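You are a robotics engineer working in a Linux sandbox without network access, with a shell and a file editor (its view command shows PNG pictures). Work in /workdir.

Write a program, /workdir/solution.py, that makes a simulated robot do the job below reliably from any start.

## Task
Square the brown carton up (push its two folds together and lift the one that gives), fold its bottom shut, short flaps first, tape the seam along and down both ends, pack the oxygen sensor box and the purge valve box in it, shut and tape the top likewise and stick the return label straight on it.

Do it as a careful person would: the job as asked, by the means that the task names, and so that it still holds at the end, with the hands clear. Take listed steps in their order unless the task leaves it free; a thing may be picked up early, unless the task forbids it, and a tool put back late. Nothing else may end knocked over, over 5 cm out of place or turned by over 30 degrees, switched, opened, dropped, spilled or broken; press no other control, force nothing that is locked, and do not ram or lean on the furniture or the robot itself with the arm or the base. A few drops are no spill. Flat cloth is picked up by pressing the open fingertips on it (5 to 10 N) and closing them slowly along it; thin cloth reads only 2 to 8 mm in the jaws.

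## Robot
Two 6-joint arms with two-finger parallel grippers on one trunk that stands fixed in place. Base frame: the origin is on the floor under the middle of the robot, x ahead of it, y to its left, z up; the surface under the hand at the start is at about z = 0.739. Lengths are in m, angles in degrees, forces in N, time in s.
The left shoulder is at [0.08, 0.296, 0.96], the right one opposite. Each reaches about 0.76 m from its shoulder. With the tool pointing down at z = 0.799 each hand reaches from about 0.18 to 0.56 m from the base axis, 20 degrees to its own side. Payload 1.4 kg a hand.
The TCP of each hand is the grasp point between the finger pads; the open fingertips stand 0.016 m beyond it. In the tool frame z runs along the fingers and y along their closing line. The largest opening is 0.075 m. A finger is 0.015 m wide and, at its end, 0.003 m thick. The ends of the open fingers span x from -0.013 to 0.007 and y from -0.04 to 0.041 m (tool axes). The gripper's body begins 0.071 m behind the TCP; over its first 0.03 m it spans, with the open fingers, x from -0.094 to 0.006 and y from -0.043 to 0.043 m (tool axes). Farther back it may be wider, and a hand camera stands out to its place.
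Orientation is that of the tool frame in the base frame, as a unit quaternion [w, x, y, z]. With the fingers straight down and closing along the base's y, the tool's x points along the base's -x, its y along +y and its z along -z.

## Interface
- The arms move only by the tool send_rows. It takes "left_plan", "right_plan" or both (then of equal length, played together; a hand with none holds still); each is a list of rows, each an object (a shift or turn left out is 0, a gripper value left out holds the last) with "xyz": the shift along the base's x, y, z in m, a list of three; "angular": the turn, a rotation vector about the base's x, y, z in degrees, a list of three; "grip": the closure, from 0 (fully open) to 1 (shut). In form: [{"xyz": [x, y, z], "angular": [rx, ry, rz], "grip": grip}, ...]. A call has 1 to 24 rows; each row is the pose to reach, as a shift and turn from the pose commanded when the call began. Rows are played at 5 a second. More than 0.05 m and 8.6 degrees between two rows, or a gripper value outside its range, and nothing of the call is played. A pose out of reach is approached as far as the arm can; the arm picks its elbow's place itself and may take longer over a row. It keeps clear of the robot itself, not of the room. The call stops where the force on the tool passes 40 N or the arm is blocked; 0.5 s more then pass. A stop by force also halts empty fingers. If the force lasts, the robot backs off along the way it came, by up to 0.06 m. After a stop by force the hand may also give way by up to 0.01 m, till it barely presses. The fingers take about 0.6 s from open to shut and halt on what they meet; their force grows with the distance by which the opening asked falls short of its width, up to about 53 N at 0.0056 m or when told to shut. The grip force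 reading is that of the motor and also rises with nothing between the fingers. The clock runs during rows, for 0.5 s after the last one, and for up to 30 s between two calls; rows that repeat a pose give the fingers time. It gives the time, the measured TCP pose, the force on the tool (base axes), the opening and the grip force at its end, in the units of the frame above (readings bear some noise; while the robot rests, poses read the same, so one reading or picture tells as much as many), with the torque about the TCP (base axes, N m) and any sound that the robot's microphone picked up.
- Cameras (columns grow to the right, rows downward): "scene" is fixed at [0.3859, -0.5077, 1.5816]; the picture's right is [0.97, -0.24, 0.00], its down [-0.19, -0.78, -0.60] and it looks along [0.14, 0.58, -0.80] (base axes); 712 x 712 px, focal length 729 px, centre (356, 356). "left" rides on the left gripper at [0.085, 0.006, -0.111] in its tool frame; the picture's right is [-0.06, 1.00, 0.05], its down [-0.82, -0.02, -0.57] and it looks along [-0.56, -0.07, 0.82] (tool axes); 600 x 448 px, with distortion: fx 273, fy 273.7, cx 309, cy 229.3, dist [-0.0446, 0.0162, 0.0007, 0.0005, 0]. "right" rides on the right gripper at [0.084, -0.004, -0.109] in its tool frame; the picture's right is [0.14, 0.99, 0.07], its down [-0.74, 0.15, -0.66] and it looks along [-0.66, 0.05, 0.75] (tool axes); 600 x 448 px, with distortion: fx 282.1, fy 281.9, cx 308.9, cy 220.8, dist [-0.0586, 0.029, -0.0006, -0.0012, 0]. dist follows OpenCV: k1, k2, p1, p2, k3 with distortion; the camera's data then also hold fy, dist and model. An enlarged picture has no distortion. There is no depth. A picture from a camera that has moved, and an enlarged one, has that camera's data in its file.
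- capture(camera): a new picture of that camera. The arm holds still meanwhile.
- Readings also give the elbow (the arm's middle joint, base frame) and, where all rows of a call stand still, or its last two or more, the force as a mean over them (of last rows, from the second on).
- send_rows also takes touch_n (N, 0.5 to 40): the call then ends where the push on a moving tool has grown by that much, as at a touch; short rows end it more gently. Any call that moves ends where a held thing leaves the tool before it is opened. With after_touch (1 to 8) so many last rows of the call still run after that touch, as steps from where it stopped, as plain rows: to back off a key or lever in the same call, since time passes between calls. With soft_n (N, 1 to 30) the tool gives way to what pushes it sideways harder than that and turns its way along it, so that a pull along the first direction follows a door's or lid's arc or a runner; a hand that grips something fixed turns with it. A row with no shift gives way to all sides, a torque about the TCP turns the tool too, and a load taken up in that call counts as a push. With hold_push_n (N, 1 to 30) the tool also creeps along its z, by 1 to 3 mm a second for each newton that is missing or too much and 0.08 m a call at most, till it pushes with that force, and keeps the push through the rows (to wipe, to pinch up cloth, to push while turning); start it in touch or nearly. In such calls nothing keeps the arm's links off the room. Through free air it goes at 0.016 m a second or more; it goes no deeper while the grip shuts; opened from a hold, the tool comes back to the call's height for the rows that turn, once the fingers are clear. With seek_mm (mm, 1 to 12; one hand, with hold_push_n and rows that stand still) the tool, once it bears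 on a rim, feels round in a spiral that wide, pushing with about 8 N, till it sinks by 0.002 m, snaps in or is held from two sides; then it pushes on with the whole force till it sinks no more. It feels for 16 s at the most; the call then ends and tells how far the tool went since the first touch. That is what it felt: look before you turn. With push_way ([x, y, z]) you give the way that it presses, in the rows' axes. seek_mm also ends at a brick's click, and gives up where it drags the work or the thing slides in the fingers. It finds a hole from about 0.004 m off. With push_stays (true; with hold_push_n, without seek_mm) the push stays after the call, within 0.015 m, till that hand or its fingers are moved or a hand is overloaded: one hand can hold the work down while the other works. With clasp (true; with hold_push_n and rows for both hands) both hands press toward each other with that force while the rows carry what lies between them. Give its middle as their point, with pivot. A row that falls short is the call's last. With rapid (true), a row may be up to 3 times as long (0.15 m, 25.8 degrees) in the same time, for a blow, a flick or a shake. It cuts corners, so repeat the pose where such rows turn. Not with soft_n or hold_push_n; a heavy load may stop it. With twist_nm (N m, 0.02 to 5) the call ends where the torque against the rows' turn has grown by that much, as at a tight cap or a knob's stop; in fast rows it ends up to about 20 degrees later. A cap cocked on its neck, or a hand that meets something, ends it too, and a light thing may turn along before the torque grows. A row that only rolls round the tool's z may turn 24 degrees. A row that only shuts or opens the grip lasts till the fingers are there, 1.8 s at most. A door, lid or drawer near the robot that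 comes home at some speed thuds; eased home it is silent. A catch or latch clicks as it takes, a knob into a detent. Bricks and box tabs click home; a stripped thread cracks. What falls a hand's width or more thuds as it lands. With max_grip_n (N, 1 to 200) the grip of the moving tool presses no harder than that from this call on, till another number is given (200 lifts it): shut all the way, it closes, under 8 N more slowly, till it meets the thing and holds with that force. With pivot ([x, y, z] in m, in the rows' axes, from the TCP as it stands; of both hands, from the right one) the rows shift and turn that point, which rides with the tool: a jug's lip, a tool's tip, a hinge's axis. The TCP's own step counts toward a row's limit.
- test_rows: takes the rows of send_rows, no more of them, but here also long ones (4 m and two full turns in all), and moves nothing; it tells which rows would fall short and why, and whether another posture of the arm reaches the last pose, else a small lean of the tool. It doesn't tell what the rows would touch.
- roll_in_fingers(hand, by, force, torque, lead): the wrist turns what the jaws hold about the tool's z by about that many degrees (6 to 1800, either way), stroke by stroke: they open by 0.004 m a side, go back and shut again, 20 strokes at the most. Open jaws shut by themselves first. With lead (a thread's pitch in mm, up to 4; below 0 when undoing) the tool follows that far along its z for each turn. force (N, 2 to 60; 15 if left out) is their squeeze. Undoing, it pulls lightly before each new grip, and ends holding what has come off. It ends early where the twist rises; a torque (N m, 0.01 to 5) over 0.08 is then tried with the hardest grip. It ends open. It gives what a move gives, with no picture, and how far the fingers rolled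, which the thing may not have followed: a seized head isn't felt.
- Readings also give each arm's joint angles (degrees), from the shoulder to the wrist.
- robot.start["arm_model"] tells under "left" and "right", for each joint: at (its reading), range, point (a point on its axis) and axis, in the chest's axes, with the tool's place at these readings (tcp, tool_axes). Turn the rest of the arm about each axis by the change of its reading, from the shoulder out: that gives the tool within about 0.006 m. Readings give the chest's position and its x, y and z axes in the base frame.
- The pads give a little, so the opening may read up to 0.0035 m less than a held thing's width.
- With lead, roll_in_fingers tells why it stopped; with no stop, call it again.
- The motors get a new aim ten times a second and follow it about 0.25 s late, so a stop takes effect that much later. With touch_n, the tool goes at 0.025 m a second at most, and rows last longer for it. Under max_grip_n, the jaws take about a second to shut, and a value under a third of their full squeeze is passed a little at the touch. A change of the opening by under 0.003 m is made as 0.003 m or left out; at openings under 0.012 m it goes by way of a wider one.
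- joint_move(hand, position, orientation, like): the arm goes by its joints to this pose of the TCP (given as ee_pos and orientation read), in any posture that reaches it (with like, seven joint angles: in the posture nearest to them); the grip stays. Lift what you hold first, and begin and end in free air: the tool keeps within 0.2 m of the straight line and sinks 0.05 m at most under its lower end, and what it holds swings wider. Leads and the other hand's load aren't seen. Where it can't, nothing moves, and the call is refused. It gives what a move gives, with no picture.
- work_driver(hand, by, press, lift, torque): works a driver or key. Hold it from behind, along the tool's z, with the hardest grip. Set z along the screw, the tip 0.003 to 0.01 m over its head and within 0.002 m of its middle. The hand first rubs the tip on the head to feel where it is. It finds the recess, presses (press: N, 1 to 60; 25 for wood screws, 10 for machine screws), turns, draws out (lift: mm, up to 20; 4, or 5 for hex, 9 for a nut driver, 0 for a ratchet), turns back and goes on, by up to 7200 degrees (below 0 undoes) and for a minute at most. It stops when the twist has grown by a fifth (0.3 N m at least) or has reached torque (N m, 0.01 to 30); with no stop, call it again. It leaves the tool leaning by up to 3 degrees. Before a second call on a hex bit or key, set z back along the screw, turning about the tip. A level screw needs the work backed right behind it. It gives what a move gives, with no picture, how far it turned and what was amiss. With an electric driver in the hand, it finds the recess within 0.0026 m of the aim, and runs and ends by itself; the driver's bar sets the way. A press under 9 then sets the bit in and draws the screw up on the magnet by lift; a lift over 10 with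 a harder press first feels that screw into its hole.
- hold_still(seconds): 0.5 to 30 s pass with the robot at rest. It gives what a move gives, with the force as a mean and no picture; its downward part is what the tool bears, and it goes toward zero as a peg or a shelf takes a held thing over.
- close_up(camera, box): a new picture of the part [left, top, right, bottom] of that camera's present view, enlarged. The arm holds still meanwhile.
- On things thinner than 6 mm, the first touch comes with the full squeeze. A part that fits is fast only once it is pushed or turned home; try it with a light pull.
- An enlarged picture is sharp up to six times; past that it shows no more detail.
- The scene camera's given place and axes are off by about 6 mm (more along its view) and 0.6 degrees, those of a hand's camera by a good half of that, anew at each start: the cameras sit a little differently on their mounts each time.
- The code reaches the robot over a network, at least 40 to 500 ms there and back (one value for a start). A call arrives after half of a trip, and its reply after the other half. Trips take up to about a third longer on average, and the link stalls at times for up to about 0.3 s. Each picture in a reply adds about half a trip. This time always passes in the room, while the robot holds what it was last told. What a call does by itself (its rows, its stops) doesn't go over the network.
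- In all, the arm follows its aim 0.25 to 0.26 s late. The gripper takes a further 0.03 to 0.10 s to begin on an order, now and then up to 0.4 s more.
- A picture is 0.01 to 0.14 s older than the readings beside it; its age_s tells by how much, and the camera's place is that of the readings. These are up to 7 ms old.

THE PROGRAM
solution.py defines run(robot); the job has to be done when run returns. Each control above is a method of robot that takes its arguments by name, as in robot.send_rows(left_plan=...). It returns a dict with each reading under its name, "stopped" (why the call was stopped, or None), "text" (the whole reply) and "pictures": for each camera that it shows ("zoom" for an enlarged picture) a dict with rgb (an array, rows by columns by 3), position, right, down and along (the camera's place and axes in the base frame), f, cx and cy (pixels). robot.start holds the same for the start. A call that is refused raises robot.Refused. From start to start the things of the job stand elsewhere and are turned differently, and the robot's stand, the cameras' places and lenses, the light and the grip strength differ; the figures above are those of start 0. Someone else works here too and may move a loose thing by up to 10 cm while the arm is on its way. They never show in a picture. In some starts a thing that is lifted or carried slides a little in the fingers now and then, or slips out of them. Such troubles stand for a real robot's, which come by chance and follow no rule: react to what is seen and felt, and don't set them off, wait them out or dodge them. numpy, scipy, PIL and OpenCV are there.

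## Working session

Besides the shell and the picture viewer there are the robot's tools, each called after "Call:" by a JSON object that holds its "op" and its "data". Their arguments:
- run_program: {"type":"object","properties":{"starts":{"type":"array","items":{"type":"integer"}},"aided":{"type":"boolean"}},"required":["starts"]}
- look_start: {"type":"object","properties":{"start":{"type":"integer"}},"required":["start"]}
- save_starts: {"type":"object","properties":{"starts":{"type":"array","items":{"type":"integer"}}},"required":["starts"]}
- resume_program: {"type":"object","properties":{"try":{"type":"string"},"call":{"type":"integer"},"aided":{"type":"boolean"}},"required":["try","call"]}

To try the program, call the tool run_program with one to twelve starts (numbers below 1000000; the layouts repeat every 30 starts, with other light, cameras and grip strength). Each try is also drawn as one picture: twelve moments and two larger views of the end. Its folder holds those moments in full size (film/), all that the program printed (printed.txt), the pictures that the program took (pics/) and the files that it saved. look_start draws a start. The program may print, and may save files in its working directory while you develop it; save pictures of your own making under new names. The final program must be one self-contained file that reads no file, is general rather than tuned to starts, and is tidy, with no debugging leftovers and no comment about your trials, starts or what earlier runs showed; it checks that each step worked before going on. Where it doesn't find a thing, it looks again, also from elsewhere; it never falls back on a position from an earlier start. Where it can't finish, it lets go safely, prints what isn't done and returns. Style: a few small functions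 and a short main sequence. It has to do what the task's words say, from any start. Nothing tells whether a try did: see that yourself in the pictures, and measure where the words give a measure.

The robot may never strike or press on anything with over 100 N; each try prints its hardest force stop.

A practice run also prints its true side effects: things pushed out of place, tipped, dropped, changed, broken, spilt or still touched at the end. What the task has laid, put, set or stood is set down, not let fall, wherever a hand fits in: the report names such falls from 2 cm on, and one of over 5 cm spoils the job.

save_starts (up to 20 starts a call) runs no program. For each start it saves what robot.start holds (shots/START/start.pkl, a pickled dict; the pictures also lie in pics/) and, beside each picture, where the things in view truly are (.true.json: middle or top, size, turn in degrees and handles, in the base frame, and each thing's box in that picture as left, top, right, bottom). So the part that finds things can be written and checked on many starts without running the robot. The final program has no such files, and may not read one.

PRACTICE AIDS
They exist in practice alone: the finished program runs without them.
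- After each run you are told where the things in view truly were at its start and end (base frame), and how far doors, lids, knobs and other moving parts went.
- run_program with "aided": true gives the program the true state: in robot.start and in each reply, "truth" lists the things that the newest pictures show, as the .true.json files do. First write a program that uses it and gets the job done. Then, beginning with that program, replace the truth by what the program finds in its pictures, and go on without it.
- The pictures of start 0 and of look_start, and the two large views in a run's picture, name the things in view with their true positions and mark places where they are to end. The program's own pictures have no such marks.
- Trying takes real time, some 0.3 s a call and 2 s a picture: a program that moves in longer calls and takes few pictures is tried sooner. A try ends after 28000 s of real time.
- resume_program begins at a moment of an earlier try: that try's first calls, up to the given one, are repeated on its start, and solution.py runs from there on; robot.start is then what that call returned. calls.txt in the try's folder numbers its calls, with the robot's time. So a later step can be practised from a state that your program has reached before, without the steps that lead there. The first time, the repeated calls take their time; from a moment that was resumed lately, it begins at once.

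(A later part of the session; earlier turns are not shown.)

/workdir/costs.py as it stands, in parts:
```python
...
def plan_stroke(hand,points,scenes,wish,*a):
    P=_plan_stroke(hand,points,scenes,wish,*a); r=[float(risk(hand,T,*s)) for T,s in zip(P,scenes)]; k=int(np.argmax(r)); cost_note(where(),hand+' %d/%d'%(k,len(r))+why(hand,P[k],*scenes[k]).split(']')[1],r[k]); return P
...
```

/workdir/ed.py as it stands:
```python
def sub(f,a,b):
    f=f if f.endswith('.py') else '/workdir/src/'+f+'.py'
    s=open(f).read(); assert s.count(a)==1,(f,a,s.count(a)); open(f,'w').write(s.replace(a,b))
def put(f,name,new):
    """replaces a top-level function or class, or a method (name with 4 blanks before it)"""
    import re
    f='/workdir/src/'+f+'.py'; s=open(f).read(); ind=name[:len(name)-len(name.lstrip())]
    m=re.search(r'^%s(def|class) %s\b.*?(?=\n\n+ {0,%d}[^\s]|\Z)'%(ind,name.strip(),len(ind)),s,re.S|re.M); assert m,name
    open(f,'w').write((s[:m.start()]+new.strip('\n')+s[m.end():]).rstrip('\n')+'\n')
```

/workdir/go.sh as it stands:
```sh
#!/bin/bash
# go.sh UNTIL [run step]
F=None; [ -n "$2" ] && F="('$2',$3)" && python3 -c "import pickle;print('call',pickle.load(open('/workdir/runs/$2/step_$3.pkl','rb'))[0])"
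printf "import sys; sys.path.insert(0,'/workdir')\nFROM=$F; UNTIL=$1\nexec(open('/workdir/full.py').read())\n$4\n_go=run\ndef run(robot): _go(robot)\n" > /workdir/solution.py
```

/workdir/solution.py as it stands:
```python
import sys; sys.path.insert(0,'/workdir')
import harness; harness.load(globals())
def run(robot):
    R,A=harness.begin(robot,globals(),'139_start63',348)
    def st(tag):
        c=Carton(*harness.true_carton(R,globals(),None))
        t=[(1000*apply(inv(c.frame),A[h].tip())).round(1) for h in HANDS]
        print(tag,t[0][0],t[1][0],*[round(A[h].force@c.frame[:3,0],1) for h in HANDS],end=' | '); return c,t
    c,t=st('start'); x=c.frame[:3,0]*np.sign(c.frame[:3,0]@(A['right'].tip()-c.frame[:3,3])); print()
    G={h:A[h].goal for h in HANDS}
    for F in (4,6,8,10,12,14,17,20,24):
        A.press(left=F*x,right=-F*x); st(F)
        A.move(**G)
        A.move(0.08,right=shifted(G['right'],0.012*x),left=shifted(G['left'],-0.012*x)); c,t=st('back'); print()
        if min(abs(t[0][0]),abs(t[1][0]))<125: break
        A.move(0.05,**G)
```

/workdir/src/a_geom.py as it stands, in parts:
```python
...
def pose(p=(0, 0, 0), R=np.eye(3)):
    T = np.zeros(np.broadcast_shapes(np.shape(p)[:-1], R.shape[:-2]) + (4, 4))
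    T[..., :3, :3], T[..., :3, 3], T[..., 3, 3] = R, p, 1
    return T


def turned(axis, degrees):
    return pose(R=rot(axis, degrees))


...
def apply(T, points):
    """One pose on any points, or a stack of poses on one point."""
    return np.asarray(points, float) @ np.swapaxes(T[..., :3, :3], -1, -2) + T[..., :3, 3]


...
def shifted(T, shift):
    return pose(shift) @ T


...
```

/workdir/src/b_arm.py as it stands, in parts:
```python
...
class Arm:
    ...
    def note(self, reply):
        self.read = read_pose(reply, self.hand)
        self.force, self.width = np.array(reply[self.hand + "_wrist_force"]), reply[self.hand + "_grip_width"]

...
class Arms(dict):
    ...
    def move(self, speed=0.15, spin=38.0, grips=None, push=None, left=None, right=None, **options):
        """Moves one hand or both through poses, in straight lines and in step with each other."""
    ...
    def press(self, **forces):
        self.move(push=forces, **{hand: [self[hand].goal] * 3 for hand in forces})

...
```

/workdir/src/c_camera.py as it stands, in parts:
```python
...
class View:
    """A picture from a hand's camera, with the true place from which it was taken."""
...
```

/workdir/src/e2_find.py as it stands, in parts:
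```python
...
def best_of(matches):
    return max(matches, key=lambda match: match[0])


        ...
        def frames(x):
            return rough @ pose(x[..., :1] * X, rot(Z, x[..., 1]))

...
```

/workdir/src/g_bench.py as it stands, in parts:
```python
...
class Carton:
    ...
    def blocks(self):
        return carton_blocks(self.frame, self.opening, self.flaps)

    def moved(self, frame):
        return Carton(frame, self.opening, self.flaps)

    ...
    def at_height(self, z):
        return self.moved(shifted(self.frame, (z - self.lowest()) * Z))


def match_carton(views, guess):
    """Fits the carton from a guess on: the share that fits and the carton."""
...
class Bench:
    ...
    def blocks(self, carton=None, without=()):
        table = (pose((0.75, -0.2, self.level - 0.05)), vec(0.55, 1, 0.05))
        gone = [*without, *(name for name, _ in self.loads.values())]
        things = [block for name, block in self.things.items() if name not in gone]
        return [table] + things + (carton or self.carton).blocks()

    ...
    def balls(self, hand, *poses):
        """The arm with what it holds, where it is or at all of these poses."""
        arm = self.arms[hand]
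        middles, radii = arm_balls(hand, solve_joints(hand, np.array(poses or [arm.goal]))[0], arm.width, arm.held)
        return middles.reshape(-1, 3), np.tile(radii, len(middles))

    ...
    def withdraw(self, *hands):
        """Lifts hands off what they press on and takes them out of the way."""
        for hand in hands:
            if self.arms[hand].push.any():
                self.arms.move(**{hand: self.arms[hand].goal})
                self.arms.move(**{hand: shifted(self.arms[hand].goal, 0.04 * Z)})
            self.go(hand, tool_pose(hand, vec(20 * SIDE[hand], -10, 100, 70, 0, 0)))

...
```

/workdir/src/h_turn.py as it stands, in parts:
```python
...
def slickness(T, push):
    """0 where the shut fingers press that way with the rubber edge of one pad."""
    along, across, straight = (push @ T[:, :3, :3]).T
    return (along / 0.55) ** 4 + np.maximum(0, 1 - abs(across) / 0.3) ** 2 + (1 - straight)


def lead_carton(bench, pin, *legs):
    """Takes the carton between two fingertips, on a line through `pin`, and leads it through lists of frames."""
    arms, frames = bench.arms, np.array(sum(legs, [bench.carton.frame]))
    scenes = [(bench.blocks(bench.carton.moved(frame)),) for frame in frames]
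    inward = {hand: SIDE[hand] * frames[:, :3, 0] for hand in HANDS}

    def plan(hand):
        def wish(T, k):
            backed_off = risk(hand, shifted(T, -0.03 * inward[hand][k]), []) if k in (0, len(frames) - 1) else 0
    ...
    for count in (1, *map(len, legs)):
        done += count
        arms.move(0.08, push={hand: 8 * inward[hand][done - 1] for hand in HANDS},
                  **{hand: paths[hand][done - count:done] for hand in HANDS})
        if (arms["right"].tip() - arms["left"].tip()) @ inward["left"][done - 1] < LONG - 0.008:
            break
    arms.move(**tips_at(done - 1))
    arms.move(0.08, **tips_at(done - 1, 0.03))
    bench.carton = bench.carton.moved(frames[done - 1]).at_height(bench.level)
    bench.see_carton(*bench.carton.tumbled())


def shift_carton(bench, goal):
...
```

```bash
cd /workdir && cat src/g_bench.py src/e_fit.py src/m_main.py
```

```text
# ------------------------------------------------- what is known of the work

NAMES = dict(green="purge valve box", blue="oxygen sensor box", gun="tape gun", label="return label")
SIDES = ((-0.4, 0, 1), (0.4, 0.3, 1), (-1, -0.3, 0.8))


class Carton:
    def __init__(self, frame, opening=2.0, flaps=np.zeros(8)):
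        self.frame, self.opening, self.flaps = frame, opening, np.array(flaps, float)

    def blocks(self):
        return carton_blocks(self.frame, self.opening, self.flaps)

    def moved(self, frame):
        return Carton(frame, self.opening, self.flaps)

    def reversed(self):
        """The same carton with its other end as the one to work on."""
        return Carton(self.frame @ turned(X, 180), 180 - self.opening, self.flaps[[6, 5, 4, 7, 2, 1, 0, 3]])

    def tipped(self, angle, about=np.zeros(3)):
        return self.moved(self.frame @ pose(about, rot(X, angle)) @ pose(-about)).at_height(self.lowest())

    def tumbled(self):
        """The carton on each of the three other sides that it may roll onto."""
        return [self.tipped(angle) for angle in (90, 180, 270)]

    def front(self):
        return self.frame @ inv(tube_middle(self.opening))

    def opened(self, opening):
        """The lying carton with its walls raised to that angle."""
        return Carton(self.front() @ tube_middle(opening), opening, self.flaps)

    def face(self):
        """The middle of the working end when it is shut: x along the seam, z outwards."""
        return self.frame @ turned(X, 90) @ pose((DEEP + BOARD) / 2 * Z)

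    def folded(self, sides, angle):
        carton = self.moved(self.frame)
        carton.flaps[:4][list(sides)] = angle
        return carton

    def stands(self):
        """Whether the working end is on top."""
        return self.frame[2, 1] < -0.9

    def is_shut(self):
        return min(self.flaps[[FRONT, BACK]]) > 78

    def hinge(self, side, angle):
        return self.frame @ flap_frame(wall_frames(self.opening), -1, side, angle)

    def on_flap(self, side, angle, radius, off=0.0):
        """A point over the outside of a flap at the working end."""
        return apply(self.hinge(side, angle), (0, -radius, -BOARD / 2 - off))

    def balance(self):
        """Its centre of mass, in its own frame."""
        blocks = carton_blocks(np.eye(4), self.opening, self.flaps)
        return np.average([T[:3, 3] for T, _ in blocks], axis=0, weights=[half.prod() for _, half in blocks])

    def bulk(self, frame=np.eye(4)):
        """One block around all of it when it has that frame."""
        points = dots(carton_blocks(np.eye(4), self.opening, self.flaps))
        return frame @ pose((points.min(0) + points.max(0)) / 2), np.ptp(points, axis=0) / 2

    def lowest(self):
        return min(T[2, 3] - abs(T[2, :3]) @ half for T, half in self.blocks())

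    def at_height(self, z):
        return self.moved(shifted(self.frame, (z - self.lowest()) * Z))


def match_carton(views, guess):
    """Fits the carton from a guess on: the share that fits and the carton."""
    def shaped(x):
        walls = Carton(nudged(guess.frame, x), guess.opening + x[4], guess.flaps).at_height(guess.lowest() + x[2])
        return Carton(walls.frame, walls.opening, guess.flaps + x[5:])

    flat, shut = guess.opening < 10, np.repeat(np.all(guess.flaps.reshape(2, 4) == 90, 1), 4)
    spread = np.r_[0.03, 0.03, 0.002, 10, 0.1 if flat or shut.any() else 10, np.where(shut | flat, 0.1, 3)]
    x, share = fit_shape(views, lambda x: shaped(x).blocks(), np.zeros(13), spread, "brown", (24, 16, 10, 6, 4, 3))
    x[2], x[5:] = 0, np.where(abs(x[5:]) < 6, 0, x[5:])
    return share, shaped(x)


def read_flaps(views, carton):
    """Tries the flaps of the working end at all angles and keeps those at which their edges show best."""
    def support(side, angle):
        blocks = carton.folded([side], angle).blocks()
        edges = [find_edges(view, blocks, "brown", 3) for view in views]
        hits = np.sum(1 / (1 + (edge_misses(views, edges, blocks) / 2) ** 2))
        return hits - 0.35 * sum(len(edge[0]) for edge in edges) - min(8, abs(angle - carton.flaps[side]))

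    for side in (FRONT, BACK, LEFT, RIGHT):
        if side == LEFT and carton.is_shut():
            break
        angles = [carton.flaps[side], *range(0 if side % 2 else -32, 125, 4)]
        carton = carton.folded([side], max(angles, key=lambda angle: support(side, angle)))
    return carton


def find_carton(views, guess):
    """Fits the carton where it is guessed to be, or else round about, and reads its flaps."""
    matches = [match_carton(views, guess)]
    if matches[0][0] < 0.65:
        roughs = locate(views, "brown", [guess.bulk()], guess.frame, 0.25, (-60, 0, 60))
        matches += [match_carton(views, guess.moved(rough)) for rough in roughs]
    carton = match_carton(views, best_of(matches)[1])[1]
    return match_carton(views, read_flaps(views, carton) if carton.stands() else carton)


class Bench:
    """The table with the things on it, and the arms' ways between them."""

    def __init__(self, arms, front, edges):
        self.arms, self.level, self.edges = arms, front[2, 3], edges
        self.carton, self.things, self.homes, self.loads = Carton(front @ tube_middle(2)), {}, {}, {}

    def blocks(self, carton=None, without=()):
        table = (pose((0.75, -0.2, self.level - 0.05)), vec(0.55, 1, 0.05))
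        gone = [*without, *(name for name, _ in self.loads.values())]
        things = [block for name, block in self.things.items() if name not in gone]
        return [table] + things + (carton or self.carton).blocks()

    def inside(self, points):
        """How far points are from the table's nearest edge."""
        return np.min([apply(inv(edge), points)[..., 0] for edge in self.edges], 0)

    def balls(self, hand, *poses):
        """The arm with what it holds, where it is or at all of these poses."""
        arm = self.arms[hand]
        middles, radii = arm_balls(hand, solve_joints(hand, np.array(poses or [arm.goal]))[0], arm.width, arm.held)
        return middles.reshape(-1, 3), np.tile(radii, len(middles))

    def go(self, hand, T, closure=None):
        arm = self.arms[hand]
        if not close_to(within_reach(hand, T), T, 0.02, 22):
            raise Failed(f"the {hand} hand does not reach that far")
        way = plan_way(hand, arm.goal, T, self.blocks(), self.balls(OTHER[hand]), arm.width, arm.held)
        self.arms.move(0.22, 40, None if closure is None else {hand: closure}, **{hand: way})
        self.arms.settle(hand)
        if length(arm.lag()) > 0.03:
            raise Failed(f"something is in the way of the {hand} hand")

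    def withdraw(self, *hands):
        """Lifts hands off what they press on and takes them out of the way."""
        for hand in hands:
            if self.arms[hand].push.any():
                self.arms.move(**{hand: self.arms[hand].goal})
                self.arms.move(**{hand: shifted(self.arms[hand].goal, 0.04 * Z)})
            self.go(hand, tool_pose(hand, vec(20 * SIDE[hand], -10, 100, 70, 0, 0)))

    def turn_to(self, hand, point, side, distance):
        """Aims the hand's camera at a point, from that side of it as far as the arm can."""
        mount, (middles, radii) = self.arms[hand].mount, self.balls(OTHER[hand])
        blocks, other = [(T, half + 0.02) for T, half in self.blocks()], (middles, radii + 0.03)

        def cost(q):
            T = tool_pose(hand, q)
            sight = point - (T @ mount)[:, :3, 3]
            askew = 1 - np.sum((T @ mount)[:, :3, :3] @ unit((0, -0.3, 1)) * unit(sight), 1)
            return risk(hand, T, blocks, other, 0.0, self.arms[hand].held, 0) + 30 * (length(sight) - distance) ** 2 \
                + 8 * askew + (1 + unit(sight) @ unit(side))

        low, high = (5 * SIDE[hand] - 75, -40, 30, -60, -75, -105), (5 * SIDE[hand] + 75, 70, 150, 80, 75, 105)
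        self.go(hand, tool_pose(hand, search(cost, low, high)))

    def look(self, hand, point, side, distance=0.36):
        self.turn_to(hand, point, side, distance)
        return View(self.arms, hand)

    def find(self, name, hand, views, radius=0.2):
        """Finds a thing in the views, around where it was; else the hand looks for it from other sides."""
        frame, half = self.things[name]
        sectors = range(0, 360, 60) if name == "gun" else (-60, 0, 60)
        fallen = [(shifted(frame, (self.level + size[2] - frame[2, 3]) * Z), size) for size in (half, half[[0, 2, 1]])]
        for side in [None] * bool(views) + list(SIDES):
            views = [self.look(hand, frame[:3, 3], side)] if side else views
            matches = [match_thing(views, name, frame, half)]
            flipped = [(frame @ turned(X, 180), half)] if side and name == "gun" else []
            for near, size in [(frame, half)] + flipped + fallen * (name in BOXES):
                if best_of(matches)[0] < 0.6:
                    roughs = locate(views, *looks_of(name, near, size), near, radius, sectors)[:3]
                    matches += [match_thing(views, name, rough, size) for rough in roughs]
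            if best_of(matches)[0] > 0.52:
                self.things[name] = best_of(matches)[1:]
                return
        raise Failed(f"the {NAMES[name]} is not to be seen")

    def see_carton(self, *others):
        """Looks how the carton lies: as it is thought to, or in one of the other ways. A surprise gets more looks."""
        views, likeliest = [], self.carton
        for side in SIDES:
            for hand in HANDS:
                self.turn_to(hand, likeliest.frame[:3, 3], vec(*side) + 0.5 * SIDE[hand] * Y, 0.4)
            views += [View(self.arms, hand) for hand in HANDS]
            share, likeliest = find_carton(views, self.carton)
            if others and share < 0.65:
                rival = best_of([find_carton(views, other) for other in others])
                share, likeliest = rival if rival[0] > share + 0.06 else (share, likeliest)
            same_flaps = abs(likeliest.flaps - self.carton.flaps).max() < 15
            expected = same_flaps and close_to(likeliest.frame, self.carton.frame, 0.06, 25)
            if share > 0.5 and (expected or side == SIDES[-1]):
                self.carton = likeliest
                return
        raise Failed("the carton is not to be seen")

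    def reach_for(self, name, hand, plan, height, closure):
        """Brings the hand down on a thing, and follows if that has been moved meanwhile; gives the grasp."""
        for _ in range(4):
            grasp = plan()
            above = shifted(self.things[name][0] @ grasp, height * Z)
            self.go(hand, above, closure)
            self.find(name, hand, [View(self.arms, hand)])
            pick = self.things[name][0] @ grasp
            if close_to(above, shifted(pick, height * Z), 0.012, 6):
                if not close_to(self.arms[hand].goal, above, 0.005, 2):
                    self.go(hand, above)
                self.arms.move(0.08, **{hand: [shifted(pick, 0.8 * height * Z), pick]})
                return grasp
        raise Failed(f"the {NAMES[name]} is out of reach")

    def take(self, name, hand, grasp, width, force):
        self.loads[hand] = name, grasp
        if abs(self.arms.grip(hand, 1, max_grip_n=force) - width) > 0.3 * width:
            self.release(hand, self.things[name][0], 0.075)
            raise Failed(f"the hand did not get hold of the {NAMES[name]}")

    def release(self, hand, place, width):
        name = self.loads.pop(hand)[0]
        self.things[name] = place, self.things[name][1]
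        self.arms[hand].carry()
        self.arms.move(**{hand: self.arms[hand].goal})
        self.arms.grip(hand, 1 - width / 0.075, max_grip_n=200)


# ------------------------------------------------- fitting shapes to pictures

def colour_map(view, colour):
    """From 0 to 1 for each pixel: how well it has that colour."""
    rgb = cv2.GaussianBlur(view.rgb, (0, 0), 0.8).astype(np.float32)
    unclipped = np.clip((255 - rgb.min(2, keepdims=True)) / 40, 0, 1)
    r, g, b = (np.log(rgb + 6) - view.cast * unclipped).transpose(2, 0, 1)
    margins = {"brown": (r - b - 0.3, 2 * (g - b - 0.1), 0.75 - r + g, 2 * (r - g + 0.02), r - 3.7),
               "blue": (b - r - 0.95, 2 * (b - g - 0.2)),
               "green": (g - r - 0.55, 2 * (g - b - 0.15)),
               "red": (r - b - 0.6, r - 2 * g + b),
               "white": (g - 5.15, 2 * (0.28 - r + b), 2 * (0.13 + r - b) + g - 5.15),
               "pale": (g - 4.6, 2 * (0.37 - r + b), 3 * (r - b - view.table_hue - 0.12)),
               "grey": (g - 3.9, 3 * (0.14 + view.table_hue - r + b), 0.4 + r - b - view.table_hue)}[colour]
    likeness = np.clip(0.5 + 4 * np.min(margins, axis=0), 0, 1)
    if colour in BOXES:
        for blob in cv2.findContours((likeness > 0.8).astype(np.uint8), cv2.RETR_EXTERNAL, cv2.CHAIN_APPROX_SIMPLE)[0]:
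            cv2.fillConvexPoly(likeness, cv2.convexHull(blob), 1)
    return likeness


def robot_mask(view, arms):
    mask = np.zeros(view.rgb.shape[:2], np.uint8)
    for hand, arm in arms.items():
        for hull in arm_hulls(hand, view.joints[hand] + arm.zero, view.widths[hand])[:5 if hand == view.hand else None]:
            pixels = view.pixels(apply(arm.stand, hull))
            if pixels.min() > -5e3:
                cv2.fillConvexPoly(mask, cv2.convexHull(pixels.astype(np.int32)), 1)
    return cv2.dilate(mask, np.ones((7, 7), np.uint8))


def sample(image, pixels, outside=0):
    x, y = np.asarray(pixels, np.float32).reshape(len(pixels), -1, 2).transpose(2, 0, 1)
    found = cv2.remap(image, x, y, cv2.INTER_LINEAR, borderValue=outside)
    return found.reshape(pixels.shape[:-1] + image.shape[2:])


def first_hits(blocks, origin, rays):
    """How far each ray gets before it meets a block, and which way the face there looks."""
    reach, facing = np.full(len(rays), np.inf), np.zeros((len(rays), 3))
    for T, half in blocks:
        start, along = apply(inv(T), origin), rays @ T[:3, :3] + 1e-12
        enter, leave = (-np.sign(along) * half - start) / along, (np.sign(along) * half - start) / along
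        far = enter.max(1)
        hit = (far < leave.min(1)) & (far > 0) & (far < reach)
        reach[hit], facing[hit] = far[hit], T[:3, :3].T[enter.argmax(1)[hit]]
    return reach, facing


def outline(view, blocks, spacing):
    """Points on the blocks' outlines that the view shows: block, place on it, outward way in the picture, and
    whether something other than the blocks lies behind."""
    found = []
    for k, (T, half) in enumerate(blocks):
        eye = apply(inv(T), view.origin)
        for a, b, c in ((0, 1, 2), (1, 2, 0), (2, 0, 1)):
            count = int(2 * half[a] / spacing)
            for sb, sc in ((1, 1), (1, -1), (-1, 1), (-1, -1)):
                if count and (sb * eye[b] > half[b]) != (sc * eye[c] > half[c]):
                    out = sb * np.eye(3)[b] + sc * np.eye(3)[c]
                    found += [np.r_[k, out + np.eye(3)[a] * ((2 * i + 1) / count - 1), T[:3, a], T[:3, :3] @ out]
                              for i in range(count)]
    found = np.array(found)
    index, local, along, out = found[:, 0].astype(int), found[:, 1:4], found[:, 4:7], found[:, 7:]
    sight = on_blocks(blocks, index, local) - view.origin
    across = np.cross(sight, along)
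    across *= (np.sign(np.sum(across * out, 1)) * length(sight) / length(across))[:, None]
    inner_face = first_hits(blocks, view.origin, sight - 0.003 * across)[1]
    outer, outer_face = first_hits(blocks, view.origin, sight + 0.01 * across)
    pixels = view.pixels(view.origin + sight)
    normals = view.pixels(view.origin + sight + 0.003 * across) - pixels
    tangents = view.pixels(view.origin + sight + 0.001 * along) - pixels + 1e-9
    sideways = tangents[:, ::-1] * (1, -1) / np.linalg.norm(tangents, axis=1, keepdims=True)
    sideways *= np.sign(np.sum(sideways * normals, 1))[:, None]
    shown = (first_hits(blocks, view.origin, sight)[0] > 0.995) & (outer > 0.97)
    shown &= (outer > 1.05) | (abs(np.sum(inner_face * outer_face, 1)) < 0.9)
    return index[shown], local[shown], pixels[shown], sideways[shown], np.isinf(outer[shown])


def on_blocks(blocks, index, local):
    frames, halves = (np.array(parts)[index] for parts in zip(*blocks))
    return np.einsum("nij,nj->ni", frames[:, :3, :3], local * halves) + frames[:, :3, 3]


def find_edges(view, blocks, colour, reach, spacing=0.008):
    """Pairs points of the outline with the edges that the picture has within `reach` pixels of them."""
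    index, local, pixels, sideways, alone = outline(view, blocks, spacing)
    if not len(index):
        return index, local, pixels, sideways, np.zeros(0, bool)
    steps = np.arange(-reach - 3, reach + 4)
    lines = pixels[:, None] + steps[:, None] * sideways[:, None]
    tones, own = sample(view.tones, lines), sample(view.coloured(colour), lines)
    hidden = sample(view.hidden, lines, 1) > 0
    change = np.linalg.norm(tones[:, 4:-2] - tones[:, 2:-4], axis=2)
    fitting = own[:, :-6] * np.where(alone[:, None], 1 - own[:, 6:], own[:, 6:]) * ~(hidden[:, :-6] | hidden[:, 6:])
    peaks = np.pad((change[:, 1:-1] >= change[:, :-2]) & (change[:, 1:-1] > change[:, 2:]), ((0, 0), (1, 1)))
    score = peaks * (change > 0.06) * (fitting > 0.3) * np.sqrt(change) * fitting * (1 - 0.5 * abs(steps[3:-3]) / reach)
    rows, best = np.arange(len(index)), np.clip(score.argmax(1), 1, 2 * reach - 1)
    a, b, c = (change[rows, best + k] for k in (-1, 0, 1))
    offset = best - reach + np.clip((a - c) / (2 * (a - 2 * b + c) - 1e-9), -0.5, 0.5)
    seen, at = ~hidden[:, reach:reach + 7].any(1), pixels + offset[:, None] * sideways
    return index[seen], local[seen], at[seen], sideways[seen], score[rows, best][seen] > 0


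def edge_misses(views, edges, blocks):
    return np.concatenate([np.sum((view.pixels(on_blocks(blocks, index, local)) - at) * way, 1)[found]
                           for view, (index, local, at, way, found) in zip(views, edges)])


def fit_shape(views, shape, start, spread, colour, reaches=(16, 10, 6, 4, 3), spacing=0.008):
    """Moves the blocks shape(x) onto the edges in the views; gives x and the share of the outline that fits."""
    x = np.array(start, float)
    for reach in reaches:
        edges = [find_edges(view, shape(x), colour, reach, spacing) for view in views]
        x = fit(lambda x: edge_misses(views, edges, shape(x)), start, spread, (reach / 2, reach / 4), x)
    return x, np.sum(abs(edge_misses(views, edges, shape(x))) < 2) / (5 + sum(len(edge[0]) for edge in edges))


# ------------------------------------------------------------------- the job

STEPS = (("setting the boxes aside", clear_boxes),
         ("laying the tape gun ready", park_gun),
         ("squaring the carton up", square_up),
         ("standing it on its end", lambda bench: stand_on_end(bench, bench.spots.bottom_up)),
         ("folding the bottom's short flaps", fold_short_flaps),
         ("shutting and taping the bottom", shut_and_tape),
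         ("turning the carton over", turn_over),
         ("packing the purge valve box", lambda bench: pack(bench, "green")),
         ("packing the oxygen sensor box", lambda bench: pack(bench, "blue")),
         ("folding the top's short flaps", fold_short_flaps),
         ("shutting and taping the top", shut_and_tape),
         ("sticking the label on", stick_label),
         ("putting the tape gun back", return_gun))


def put_back(bench, hand):
    name, grasp = bench.loads[hand]
    place = bench.things[name][0]
    bench.go(hand, shifted(place @ grasp, 0.05 * Z))
    bench.arms.move(0.06, **{hand: place @ grasp})
    bench.release(hand, place, 0.07)
    bench.arms.move(**{hand: shifted(place @ grasp, 0.07 * Z)})


def let_go(bench):
    """Frees both hands: what they still hold goes back to where it was, and what they have lost is looked for.
    The sticky label stays in the hand."""
    arms, lost = bench.arms, {}
    loads = {hand: load for hand, load in bench.loads.items() if load[0] != "label"}
    with suppress(Stopped):
        arms.move(**{hand: arm.at() for hand, arm in arms.items()})
    for hand, arm in arms.items():
        if hand in loads and arms.grip(hand, 1) < 0.01:
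            lost[hand], grasp = loads.pop(hand)
            before = bench.things[lost[hand]][0]
            bench.release(hand, shifted(before, (arm.goal @ inv(grasp) - before)[:3, 3] * (1, 1, 0)), 0.03)
        elif hand not in bench.loads:
            arm.carry()
            arms.grip(hand, 0.6)
        with suppress(Stopped):
            arms.move(**{hand: [shifted(arm.goal @ pose(-0.04 * Z), height * Z) for height in (0.01, 0.08)]})
    for hand in loads:
        put_back(bench, hand)
    bench.withdraw(*HANDS)
    for hand, name in lost.items():
        bench.find(name, hand, [], 0.45)


def attempt(bench, step):
    """Does a step; where that goes wrong, frees the hands, looks at the carton and begins it again."""
    for tries in range(5):
        try:
            if tries:
                let_go(bench)
                bench.see_carton(*bench.carton.tumbled())
            return step(bench)
        except Failed as trouble:
            print("Trouble:", trouble)
    with suppress(Failed):
        let_go(bench)
    raise Failed("a step went wrong five times")


def run(robot):
    steps = list(STEPS)
    try:
        bench = survey(Arms(robot))
        while steps:
            attempt(bench, steps[0][1])
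            print("Done:", steps.pop(0)[0])
        bench.withdraw(*HANDS)
    except (Failed, robot.Refused) as trouble:
        print(f"Stopped: {trouble}. Not done:", ", ".join(name for name, _ in steps))
```

```bash
cd /workdir && cat src/i_flaps.py && grep -n "class View" -A32 src/c_camera.py
```

```text
# --------------------------------------------------------- folding the flaps

PUSH_OFF, CREASE_TORQUES, SPRINGY_ANGLE = 0.005, (0.39, 0.24, 0.39, 0.24), 29


def folding_spot(bench):
    return bench.spots.top_up if bench.carton.reversed().is_shut() else bench.spots.bottom_up


def centre_carton(bench):
    if not close_to(bench.carton.frame, folding_spot(bench), 0.022, 6):
        shift_carton(bench, folding_spot(bench))


def plan_crease(bench, hand, square, side, most, beside):
    """A pinch of a flap from above, in the frame of its crease, with which it can be tilted in that far."""
    now = bench.carton, bench.carton.flaps[side]
    stages = ((*now, 0.05, 0.04), (*now, 0, 0.04), (square, most, 0, 0), (square, most / 2, 0.05, 0.04))

    def grasp(x):
        return fingertip(vec(x[..., 2], -0.06, 0), aim(x[..., :1] * X + Y, np.sign(x[..., 1:2]) * X))

    def cost(x):
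        return x[:, 0] ** 2 + (x[:, 2] / 0.08) ** 2 + sum(
            risk(hand, carton.hinge(side, angle) @ shifted(grasp(x), -off * Y),
                 bench.blocks(carton.folded([side], angle)), beside, width, (), 24)
            for carton, angle, off, width in stages)

    return grasp(search(cost, (-1.2, -1, -0.05), (1.2, 1, 0.05), 60, 4))


def crease(bench, most, spot=None, **sides):
    """Pinches a flap with one hand or one with each, draws the carton to its place by them and tilts them so far
    that they keep half of that angle. Tells whether they were free to follow."""
    arms, carton, grasps, beside = bench.arms, bench.carton, {}, None
    square = Carton(folding_spot(bench) if spot is None else spot, 90, carton.flaps)
    tilted, kept = (square.folded(sides.values(), angle) for angle in (most, most / 2))

    def pinches(first, last, off=0.0):
        flaps = np.linspace(first.flaps, last.flaps, 1 if first is last else 7)
        return {hand: list(first.hinge(side, flaps[:, side]) @ pose(-off * Y) @ grasps[hand])
                for hand, side in sides.items()}

    bench.withdraw(*(hand for hand in HANDS if OTHER[hand] in sides))
    for hand, side in sides.items():
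        grasps[hand] = plan_crease(bench, hand, square, side, most, beside)
        beside = bench.balls(hand, carton.hinge(side, carton.flaps[side]) @ grasps[hand])
    for hand, (T,) in pinches(carton, carton, 0.05).items():
        bench.go(hand, T, 0.5)
    arms.move(0.1, **pinches(carton, carton))
    if min(arms.grip(hand, 1) for hand in sides) < 0.001:
        raise Failed("the hand missed the flap")
    arms.move(0.06, 20, **pinches(square, square))
    arms.move(0.06, 30, push=dict.fromkeys(sides, -5 * Z), **pinches(square, tilted))
    free = max(length(arms[hand].lag()) for hand in sides) < 0.015
    kept = kept if free else square
    arms.robot.hold_still(seconds=4 if free else 0.5)
    arms.move(0.06, 30, **pinches(tilted, kept))
    for hand in sides:
        arms.grip(hand, 0.5)
    arms.move(**pinches(kept, kept, 0.05))
    bench.carton = kept
    bench.see_carton()
    return free


class Fold:
    """One hand's way over the outside of a flap, in its own half and clear of the other hand's fold."""

    def __init__(self, bench, hand, side, radius, last, beside=None, ending=None):
        self.hand, self.side, self.radius, self.torque = hand, side, radius, CREASE_TORQUES[side]
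        self.carton = Carton(bench.carton.frame, 90, bench.carton.flaps)
        self.angle = self.rest = bench.carton.flaps[side]
        self.angles = np.linspace(18, last, round(last / 18))
        outward = -self.carton.hinge(side, 0)[:3, 2]

        def wish(T, k):
            middles, radii = arm_balls(hand, solve_joints(hand, T)[0], 0.0)
            own_half = np.min(((middles - self.carton.frame[:3, 3]) @ outward - radii)[..., :HAND_BALLS], -1)
            return np.maximum(0, 0.6 - own_half / 0.015) ** 2 + (ending(T) if ending and self.angles[k] == last else 0)

        scenes = [(bench.blocks(self.carton.folded((side, side - 2), angle)),
                   beside and bench.balls(beside.hand, beside.place(angle))) for angle in self.angles]
        points = [self.carton.on_flap(side, angle, radius, PUSH_OFF) for angle in self.angles]
        self.path = plan_stroke(hand, points, scenes, wish)

    def place(self, angle, off=PUSH_OFF):
        step = np.interp(angle, self.angles[[0, -1]], (0, len(self.path) - 1.001))
        lean = blend(self.path[int(step)], self.path[int(step) + 1], step % 1)[:3, :3]
        return fingertip(self.carton.on_flap(self.side, angle, self.radius, off), lean)

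    def push(self):
        share = np.clip((self.angle - self.rest) / SPRINGY_ANGLE, 0, 1)
        return share * self.torque / self.radius * self.carton.hinge(self.side, self.angle - 3)[:3, 2]

    def keeps_up(self, arms):
        """Learns how stiff the crease is from how far the arm yields to it."""
        lag, usual = arms[self.hand].lag(), CREASE_TORQUES[self.side]
        per_newton = arms[self.hand].give(self.carton.hinge(self.side, self.angle)[:3, 2])
        missing = lag @ per_newton / (per_newton @ per_newton + 4e-6)
        self.torque = max(0.88 * usual, self.torque + self.radius * missing)
        if self.torque > 3.5 * usual or length(lag) > 0.04:
            raise Failed("a flap did not fold")
        return lag @ unit(per_newton) < 0.006


def bend(bench, folds, last):
    """Leads both fingertips round their creases together, so that their pushes balance."""
    arms, first = bench.arms, min(fold.rest for fold in folds)
    for fold in folds:
        bench.go(fold.hand, within_reach(fold.hand, fold.place(fold.rest, 0.035)), 1)
    arms.move(0.06, **{fold.hand: fold.place(fold.rest, 0.008) for fold in folds})
    for angle in np.linspace(min(first + 5, last), last, int((last - first) / 9) + 1):
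        for fold in folds:
            fold.angle = max(angle, fold.rest + min(SPRINGY_ANGLE, angle - first))
        for _ in range(4):
            arms.move(0.06, push={fold.hand: fold.push() for fold in folds},
                      **{fold.hand: fold.place(fold.angle) for fold in folds})
            if all([fold.keeps_up(arms) for fold in folds]):
                break


def fold_short_flaps(bench):
    """Bends them just so far past level that they spring back to level."""
    for side in (LEFT, RIGHT):
        if bench.carton.flaps[side] < 18 and not crease(bench, 58, right=side):
            crease(bench, -24, left=BACK, right=FRONT)
            raise Failed("a long flap was in the way of a short one")
    for last in (158, 167, 175):
        centre_carton(bench)
        left = Fold(bench, "left", LEFT, 0.06, last)
        right = Fold(bench, "right", RIGHT, 0.06, last, left)
        bend(bench, (left, right), last)
        bench.arms.robot.hold_still(seconds=5)
        for angles in ((140, 120, 100), (75, 50)):
            bench.arms.move(0.08, **{fold.hand: [fold.place(angle) for angle in angles] for fold in (left, right)})
        bench.carton = left.carton.folded((LEFT, RIGHT), 92)
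        bench.see_carton()
        if min(bench.carton.flaps[[LEFT, RIGHT]]) > 86:
            return
    raise Failed("the short flaps do not stay down")


def fold_long_flaps(bench):
    """Folds them and leaves the left hand on them, a finger on either side of the seam."""
    for side in (BACK, FRONT):
        if bench.carton.flaps[side] < 12:
            crease(bench, 41, left=side)
    centre_carton(bench)
    bench.carton = bench.carton.folded((BACK, FRONT), np.minimum(bench.carton.flaps[[BACK, FRONT]], 50))
    arms, face = bench.arms, bench.carton.face()

    def hold(across, tilt):
        return face @ fingertip(vec(0, across, PUSH_OFF), rot(X, -tilt) @ aim(X - Z, -X))

    holding = arm_balls("left", solve_joints("left", hold(0, 0))[0], 0.03)
    left = Fold(bench, "left", BACK, 0.066, 90, None, lambda T: np.sum((T - hold(0.02, 20))[:, :3, :3] ** 2, (1, 2)))
    right = Fold(bench, "right", FRONT, 0.054, 90, left, lambda T: risk("right", T, [], holding))
    bend(bench, (left, right), 90)
    bench.carton = bench.carton.folded(range(4), 90)
    arms.move(0.03, push=dict(left=left.push(), right=1.3 * right.push()), left=hold(0.016, 8), right=right.place(90))
    arms.move(0.08, push=dict(left=left.push()), grips=dict(left=0.6), left=hold(0, 8))
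    arms.move(0.02, 15, push=dict(left=1.7 * left.push()), left=hold(0, 0), right=right.place(90))
    arms.move(0.1, right=shifted(right.place(90) @ pose(-0.05 * Z), 0.02 * Z))
    arms.press(left=-22 * Z)
    view = bench.look("right", apply(face, 0.06 * X), face[:3, :3] @ (1, -0.2, 0.8), 0.3)
    share, seen = match_carton([view], bench.carton)
    _, across, up = apply(inv(seen.face()), arms["left"].tip())
    if share < 0.5 or abs(across) > 0.013 or abs(up) > 0.015:
        raise Failed("the hand does not hold both long flaps down")
5:class View:
6-    """A picture from a hand's camera, with the true place from which it was taken."""
7-
8-    def __init__(self, arms, hand):
9-        arm, picture = arms[hand], arms.robot.capture(camera=hand)["pictures"][hand]
10-        self.hand, self.rgb = hand, np.ascontiguousarray(picture["rgb"], np.uint8)
11-        self.lens = np.array([[picture["f"], 0, picture["cx"] - 0.5],
12-                              [0, picture.get("fy", picture["f"]), picture["cy"] - 0.5], [0, 0, 1]])
13-        self.distortion = np.array(picture.get("dist", np.zeros(5)), float)
14-        self.mount = arm.mount = inv(arm.read) @ camera_pose(picture)
15-        self.joints = {name: arms[name].joints() for name in HANDS}
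16-        self.widths = {name: arms[name].width for name in HANDS}
17-        self.place(arm)
18-        self.tones = np.log(cv2.GaussianBlur(self.rgb, (0, 0), 0.7).astype(np.float32) + 60)
19-        self.hidden, self.maps, self.cast, self.table_hue = robot_mask(self, arms), {}, arm.cast, 0.0
20-
21-    def coloured(self, colour):
22-        if colour not in self.maps:
23-            self.maps[colour] = colour_map(self, colour)
24-        return self.maps[colour]
25-
26-    def place(self, arm):
27-        self.tool = arm.stand @ tool_pose(self.hand, self.joints[self.hand] + arm.zero)
28-        self.frame = self.tool @ self.mount @ arm.eye
29-        self.origin = self.frame[:3, 3]
30-        return self.frame
31-
32-    def finger(self):
33-        return self.pixels(apply(self.tool, FINGER_END + 0.0045 * X))
34-
35-    def pixels(self, points):
36-        """Where points show in the picture; far outside of it for those out of view."""
37-        seen = apply(inv(self.frame), points)
```

```bash
cd /workdir && cat mkstep.py; python3 - <<'E'
from ed import *
sub('h_turn','''def lead_carton(bench, pin, *legs):''','''def unhook(bench):
    """Where the lying carton has followed a fingertip that is caught in its wall, the other hand holds it back."""
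    arms, views = bench.arms, [View(bench.arms, hand) for hand in HANDS]
    guesses = [bench.carton.moved(bench.carton.frame @ pose(gap * X)) for gap in (0, -0.03, 0.03)]
    share, seen = match_carton(views, best_of([match_carton(views, guess) for guess in guesses])[1])
    for hand, helper in OTHER.items():
        note("unhook", hand, abs(apply(inv(seen.frame), arms[hand].tip())[0]) * 1000 // 1 + share)
        if share > 0.4 and abs(apply(inv(seen.frame), arms[hand].tip())[0]) < LONG / 2 + 0.012:
            bench.carton, top = seen, seen.frame[:3, 3] + (SHORT / 2 + BOARD) * Z
            (hold,) = plan_stroke(helper, [top], [(bench.blocks(), bench.balls(hand))], lambda T, _: slickness(T, -Z))
            bench.go(helper, shifted(hold, 0.03 * Z))
            arms.move(0.05, **{helper: hold})
            arms.press(**{helper: -14 * Z})
            arms.move(0.05, **{hand: shifted(arms[hand].goal, -0.04 * SIDE[hand] * seen.frame[:3, 0])})
            bench.withdraw(helper)


def lead_carton(bench, pin, *legs):''')
sub('h_turn','''    bench.carton = bench.carton.moved(frames[done - 1]).at_height(bench.level)
''','''    bench.carton = bench.carton.moved(frames[done - 1]).at_height(bench.level)
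    if abs(bench.carton.frame[2, 2]) > 0.9:
        unhook(bench)
''')
E
cat costs.py | head -30; cat build.sh
```

```text
# mkstep.py run call step [view]: a pseudo run RUNx whose step begins at that call
import sys,os,pickle,harness
run,n,k=sys.argv[1],int(sys.argv[2]),sys.argv[3]; d=f'/workdir/runs/{run}x'; os.makedirs(d,exist_ok=True)
if not os.path.exists(d+'/log.pkl'): os.symlink(f'/workdir/runs/{run}/log.pkl',d+'/log.pkl')
B=pickle.load(open(f'/workdir/runs/{run}/view_{sys.argv[4] if len(sys.argv)>4 else n}.pkl','rb'))[1]
pickle.dump((n,B,[e for e in harness.readlog(run) if e['n']==n][0]['arms']),open(f'{d}/step_{k}.pkl','wb'))
# logs the costs of plans through cost_note(where, value)
import sys
def where(k=2):
    f=sys._getframe(k)
    while f.f_code.co_name in('<lambda>','<listcomp>','<dictcomp>'): f=f.f_back
    return f.f_code.co_qualname.split('.')[0 if f.f_code.co_name=='__init__' else -1] if hasattr(f.f_code,'co_qualname') else f.f_code.co_name
def cost_note(what,hand,value):
    if value>0.5: tr('cost',what,hand,'%.2f'%value)
_search,_smoothest,_plan_stroke,_plan_way=search,smoothest,plan_stroke,plan_way
def search(cost,*a):
    x=_search(cost,*a); w=where()
    if w not in('plan_way','look','edge'): cost_note(w,x.round(2),float(cost(x[None])[0]))
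    return x
def plan_stroke(hand,points,scenes,wish,*a):
    P=_plan_stroke(hand,points,scenes,wish,*a); r=[float(risk(hand,T,*s)) for T,s in zip(P,scenes)]; k=int(np.argmax(r)); cost_note(where(),hand+' %d/%d'%(k,len(r))+why(hand,P[k],*scenes[k]).split(']')[1],r[k]); return P
def plan_way(hand,start,goal,blocks,balls,width,held=()):
    P=_plan_way(hand,start,goal,blocks,balls,width,held); r=risk(hand,np.array(P[:-1]),blocks,balls,width,held,0)
    if r.max()>0.8: cost_note('way<'+where(3),hand+' %d/%d '%(r.argmax(),len(r))+why(hand,P[r.argmax()],blocks,balls,width,held,0).split(']')[1],r.max())
    return P
#!/bin/bash
cd /workdir && python3 -c "
import glob
open('solution.py','w').write(''.join(open(f).read() for f in sorted(glob.glob('src/*.py'))))" && python3 -c "import solution" && wc -l solution.py
```

```bash
cd /workdir && grep -n "^def note" exp.py costs.py dev.py; echo "def note(*a): tr('note',*a)" >> full.py; python3 mkstep.py 138_start63 343 6 348 && ./go.sh 7 138_start63x 6 "def prepare(B):\n    A=B.arms; A.move(0.08,**{h:shifted(A[h].goal,-0.03*SIDE[h]*B.carton.frame[:3,0]) for h in HANDS}); unhook(B); B.see_carton()"
```

```text
exp.py:23:def note(what,hand,value,least=0.0):
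call 343
```

Call:
{"op": "resume_program", "data": {"try": "138_start63", "call": 343, "aided": true}}

```text
start 63: the program ran to its end; ended at 952 s after 57 calls; force stops 0; side effects: none; picture: runs/142_start63/film.png
truly, at the start (base frame, m): brown carton middle [0.403, -0.101, 0.739], turned -103.0 degrees; oxygen sensor box middle [0.353, 0.163, 0.755], turned -123.0 degrees; brown carton inside top [0.359, -0.091, 0.826], turned -103.0 degrees; purge valve box middle [0.474, 0.072, 0.758], turned -15.0 degrees; return label middle [0.609, -0.046, 0.812], turned -111.0 degrees; brown carton left bottom flap middle [0.323, -0.046, 0.746], turned to 0.0 degrees (shut 90.0, open 0.0); brown carton back bottom flap middle [0.274, -0.246, 0.749], turned to 0.0 degrees (shut 90.0, open 0.0); brown carton front bottom flap middle [0.311, -0.08, 0.739], turned to 0.0 degrees (shut 90.0, open 0.0); brown carton left wall middle [0.41, -0.066, 0.746], turned to 2.0 degrees (shut 90.0, open 0.0); brown carton back wall middle [0.365, -0.266, 0.749], turned to 178.0 degrees (shut 90.0, open 0.0); brown carton right bottom flap middle [0.27, -0.281, 0.742], turned to -0.0 degrees (shut 90.0, open 0.0); brown carton right wall middle [0.357, -0.301, 0.742], turned to 2.0 degrees (shut 90.0, open 0.0); brown carton left top flap middle [0.498, -0.086, 0.746], turned to 0.0 degrees (shut 90.0, open 0.0); brown carton back top flap middle [0.457, -0.287, 0.749], turned to 0.0 degrees (shut 90.0, open 0.0); brown carton front top flap middle [0.494, -0.121, 0.739], turned to 0.0 degrees (shut 90.0, open 0.0); brown carton right top flap middle [0.445, -0.32, 0.742], turned to -0.0 degrees (shut 90.0, open 0.0)
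truly, at the end (base frame, m): brown carton middle [0.477, -0.007, 0.79], turned -63.0 degrees; oxygen sensor box middle [0.353, 0.163, 0.755], turned -123.0 degrees; brown carton inside top [0.399, -0.046, 0.745], turned -63.0 degrees; purge valve box middle [0.464, 0.215, 0.758], turned -51.0 degrees; return label middle [0.609, -0.046, 0.812], turned -111.0 degrees; brown carton right top flap middle [0.455, -0.156, 0.88], turned to 1.5 degrees (shut 90.0, open 0.0); brown carton back top flap middle [0.325, -0.089, 0.884], turned to 1.1 degrees (shut 90.0, open 0.0); brown carton left top flap middle [0.346, 0.061, 0.88], turned to -0.0 degrees (shut 90.0, open 0.0); brown carton right wall middle [0.455, -0.157, 0.79], turned to 88.4 degrees (shut 90.0, open 0.0); brown carton back wall middle [0.324, -0.089, 0.79], turned to 91.6 degrees (shut 90.0, open 0.0); red tape gun middle [0.337, -0.714, 0.766], turned 15.0 degrees; brown carton left wall middle [0.346, 0.061, 0.79], turned to 88.4 degrees (shut 90.0, open 0.0); brown carton right bottom flap middle [0.435, -0.119, 0.745], turned to 92.1 degrees (shut 90.0, open 0.0); brown carton back bottom flap middle [0.362, -0.07, 0.739], turned to 90.3 degrees (shut 90.0, open 0.0)
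truly, parts that move: brown carton left bottom flap turns from 90 (shut) to 0 (open) degrees: 0 at the start, 0 to 95.4 on the way, 93.3 at the end; brown carton back bottom flap turns from 90 (shut) to 0 (open) degrees: 0 at the start, 0 to 90.4 on the way, 90.3 at the end; brown carton front bottom flap turns from 90 (shut) to 0 (open) degrees: 0 at the start, 0 to 90.4 on the way, 90.3 at the end; brown carton left wall turns from 90 (shut) to 0 (open) degrees: 2 at the start, 2 to 88.4 on the way, 88.4 at the end; brown carton back wall turns from 90 (shut) to 0 (open) degrees: 178 at the start, 91.6 to 178 on the way, 91.6 at the end; brown carton right bottom flap turns from 90 (shut) to 0 (open) degrees: -0 at the start, -0 to 94 on the way, 92.1 at the end; brown carton right wall turns from 90 (shut) to 0 (open) degrees: 2 at the start, 2 to 88.4 on the way, 88.4 at the end; brown carton left top flap turns from 90 (shut) to 0 (open) degrees: 0 at the start, 0 to 0 on the way, -0 at the end
calls 400 173 s real
```

```bash
cd /workdir && head -24 runs/142_start63/trace.txt
```

```text
0[344] .  off -2 -44 1, 0 0 10 op 92 fl 1 0 0 0 | 2 -1 1 F 1 -2 -1 ; -2 0 0 F -5 3 1 
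0[346] note unhook left 174.6906779661017
0[346] note unhook right 127.69067796610169
0[347] . go:144<unhook:24 off 3 -4 1, 0 0 -1 op 92 fl 1 0 0 0 | -1 14 -2 F -5 7 -3 ; -1 0 0 F -2 3 2 
0[348] . go:144<unhook:24 off 3 -4 1, 0 0 -1 op 92 fl 1 0 0 0 | -1 0 -2 F -4 6 -3 ; -1 0 0 F -4 2 0 
0[349] . unhook:25 off 3 -4 1, 0 0 -1 op 92 fl 1 0 0 0 | 0 -1 2 F 3 -6 1 ; -1 0 0 F -3 2 1 
0[350] . unhook:26 off 3 -4 0, 0 0 -1 op 92 fl 1 0 0 0 | 0 1 0 F -2 4 12 ; -2 0 0 F -3 2 1 
0[351] . unhook:27 off 15 -15 0, 0 0 3 op 92 fl 1 2 0 0 | 9 -11 1 F 0 0 9 ; -14 18 -1 F -13 10 3 
0[352] . withdraw:153<unhook:28 off 27 -29 0, 0 0 0 op 92 fl 1 2 0 0 | 7 -7 1 F 2 0 0 ; -7 1 0 F -5 1 3 
0[353] . withdraw:154<unhook:28 off 28 -29 0, 0 0 0 op 92 fl 1 2 0 0 | 2 0 1 F 0 -1 0 ; -7 1 0 F -6 2 2 
0[354] . go:144<withdraw:155 off 29 -30 0, 0 0 0 op 92 fl 1 2 0 0 | 1 -93 -112 F 0 0 -2 ; -6 1 0 F -5 2 2 
0[355] . go:144<withdraw:155 off 29 -30 0, 0 0 0 op 92 fl 1 2 0 0 | 0 -1 -2 F -1 0 -3 ; -5 1 0 F -6 3 2 
0[356] . go:144<turn_to:170 off 30 -30 0, 0 0 0 op 92 fl 1 2 0 0 | 43 59 0 F 0 -1 1 ; -5 0 0 F -5 4 2 
0[357] . go:144<turn_to:170 off 30 -30 0, 0 0 -1 op 92 fl 1 2 0 0 | 0 0 0 F 0 2 0 ; -5 0 0 F -5 4 1 
0[357] cost way<turn_to right 0/19  spare 2  1.31
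0[358] . go:144<turn_to:170 off 43 -52 0, 0 0 7 op 92 fl 1 2 0 0 | 0 0 0 F 0 1 -1 ; -1 0 -1 F -1 2 -1 
0[361] . go:144<turn_to:170 off 43 -52 0, 0 0 7 op 92 fl 1 2 0 0 | -1 1 -1 F -4 2 -2 ; -1 0 -1 F 0 2 -1 
0[362] . go:144<turn_to:170 off 43 -52 0, 0 0 7 op 92 fl 1 2 0 0 | -1 1 -1 F -3 2 -2 ; -107 -43 -68 F -4 0 -3 
0[363] . go:144<turn_to:170 off 43 -52 0, 0 0 7 op 92 fl 1 2 0 0 | -1 1 -1 F -4 1 -2 ; -4 -2 -3 F -2 -1 -2 
0[366] . go:144<turn_to:170 off 43 -52 0, 0 0 7 op 92 fl 1 2 0 0 | 31 -4 -18 F 2 -1 0 ; -4 -2 -4 F -2 0 -2 
0[367] . go:144<turn_to:170 off 43 -52 0, 0 0 7 op 92 fl 1 2 0 0 | 0 -2 -1 F 3 -3 0 ; -4 -2 -4 F -2 -1 -1 
0[368] . go:144<turn_to:170 off 43 -52 0, 0 0 7 op 92 fl 1 2 0 0 | 0 -2 -2 F 1 -1 0 ; 17 4 -7 F 2 -2 2 
0[369] . go:144<turn_to:170 off 43 -52 0, 0 0 7 op 92 fl 1 2 0 0 | 0 -1 -2 F 2 0 0 ; -1 -1 -2 F -1 0 0 
0[371] seen 0.70 off 0 -1 0, 0 0 0 op 92 fl 1 2 0 0 / 92 fl 0 0 0 0
```

```bash
cd /workdir && python3 - <<'E'
from ed import *
sub('h_turn','''            arms.move(0.05, **{hand: shifted(arms[hand].goal, -0.04 * SIDE[hand] * seen.frame[:3, 0])})
''','''            pulled = shifted(arms[hand].goal, -0.03 * SIDE[hand] * seen.frame[:3, 0])
            for twist in (0, 20, 40, 0, -20, -40, 0):
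                arms.move(0.05, **{hand: pulled @ turned(Z, twist)})
''')
E
./go.sh 6 138_start63x 6 "def prepare(B):\n    A=B.arms; A.move(0.08,**{h:shifted(A[h].goal,-0.03*SIDE[h]*B.carton.frame[:3,0]) for h in HANDS}); tr(B.carton.frame[:3,0]@A['right'].goal[:3,:3], A['right'].joints()); unhook(B); B.see_carton()"
```

```text
call 343
```

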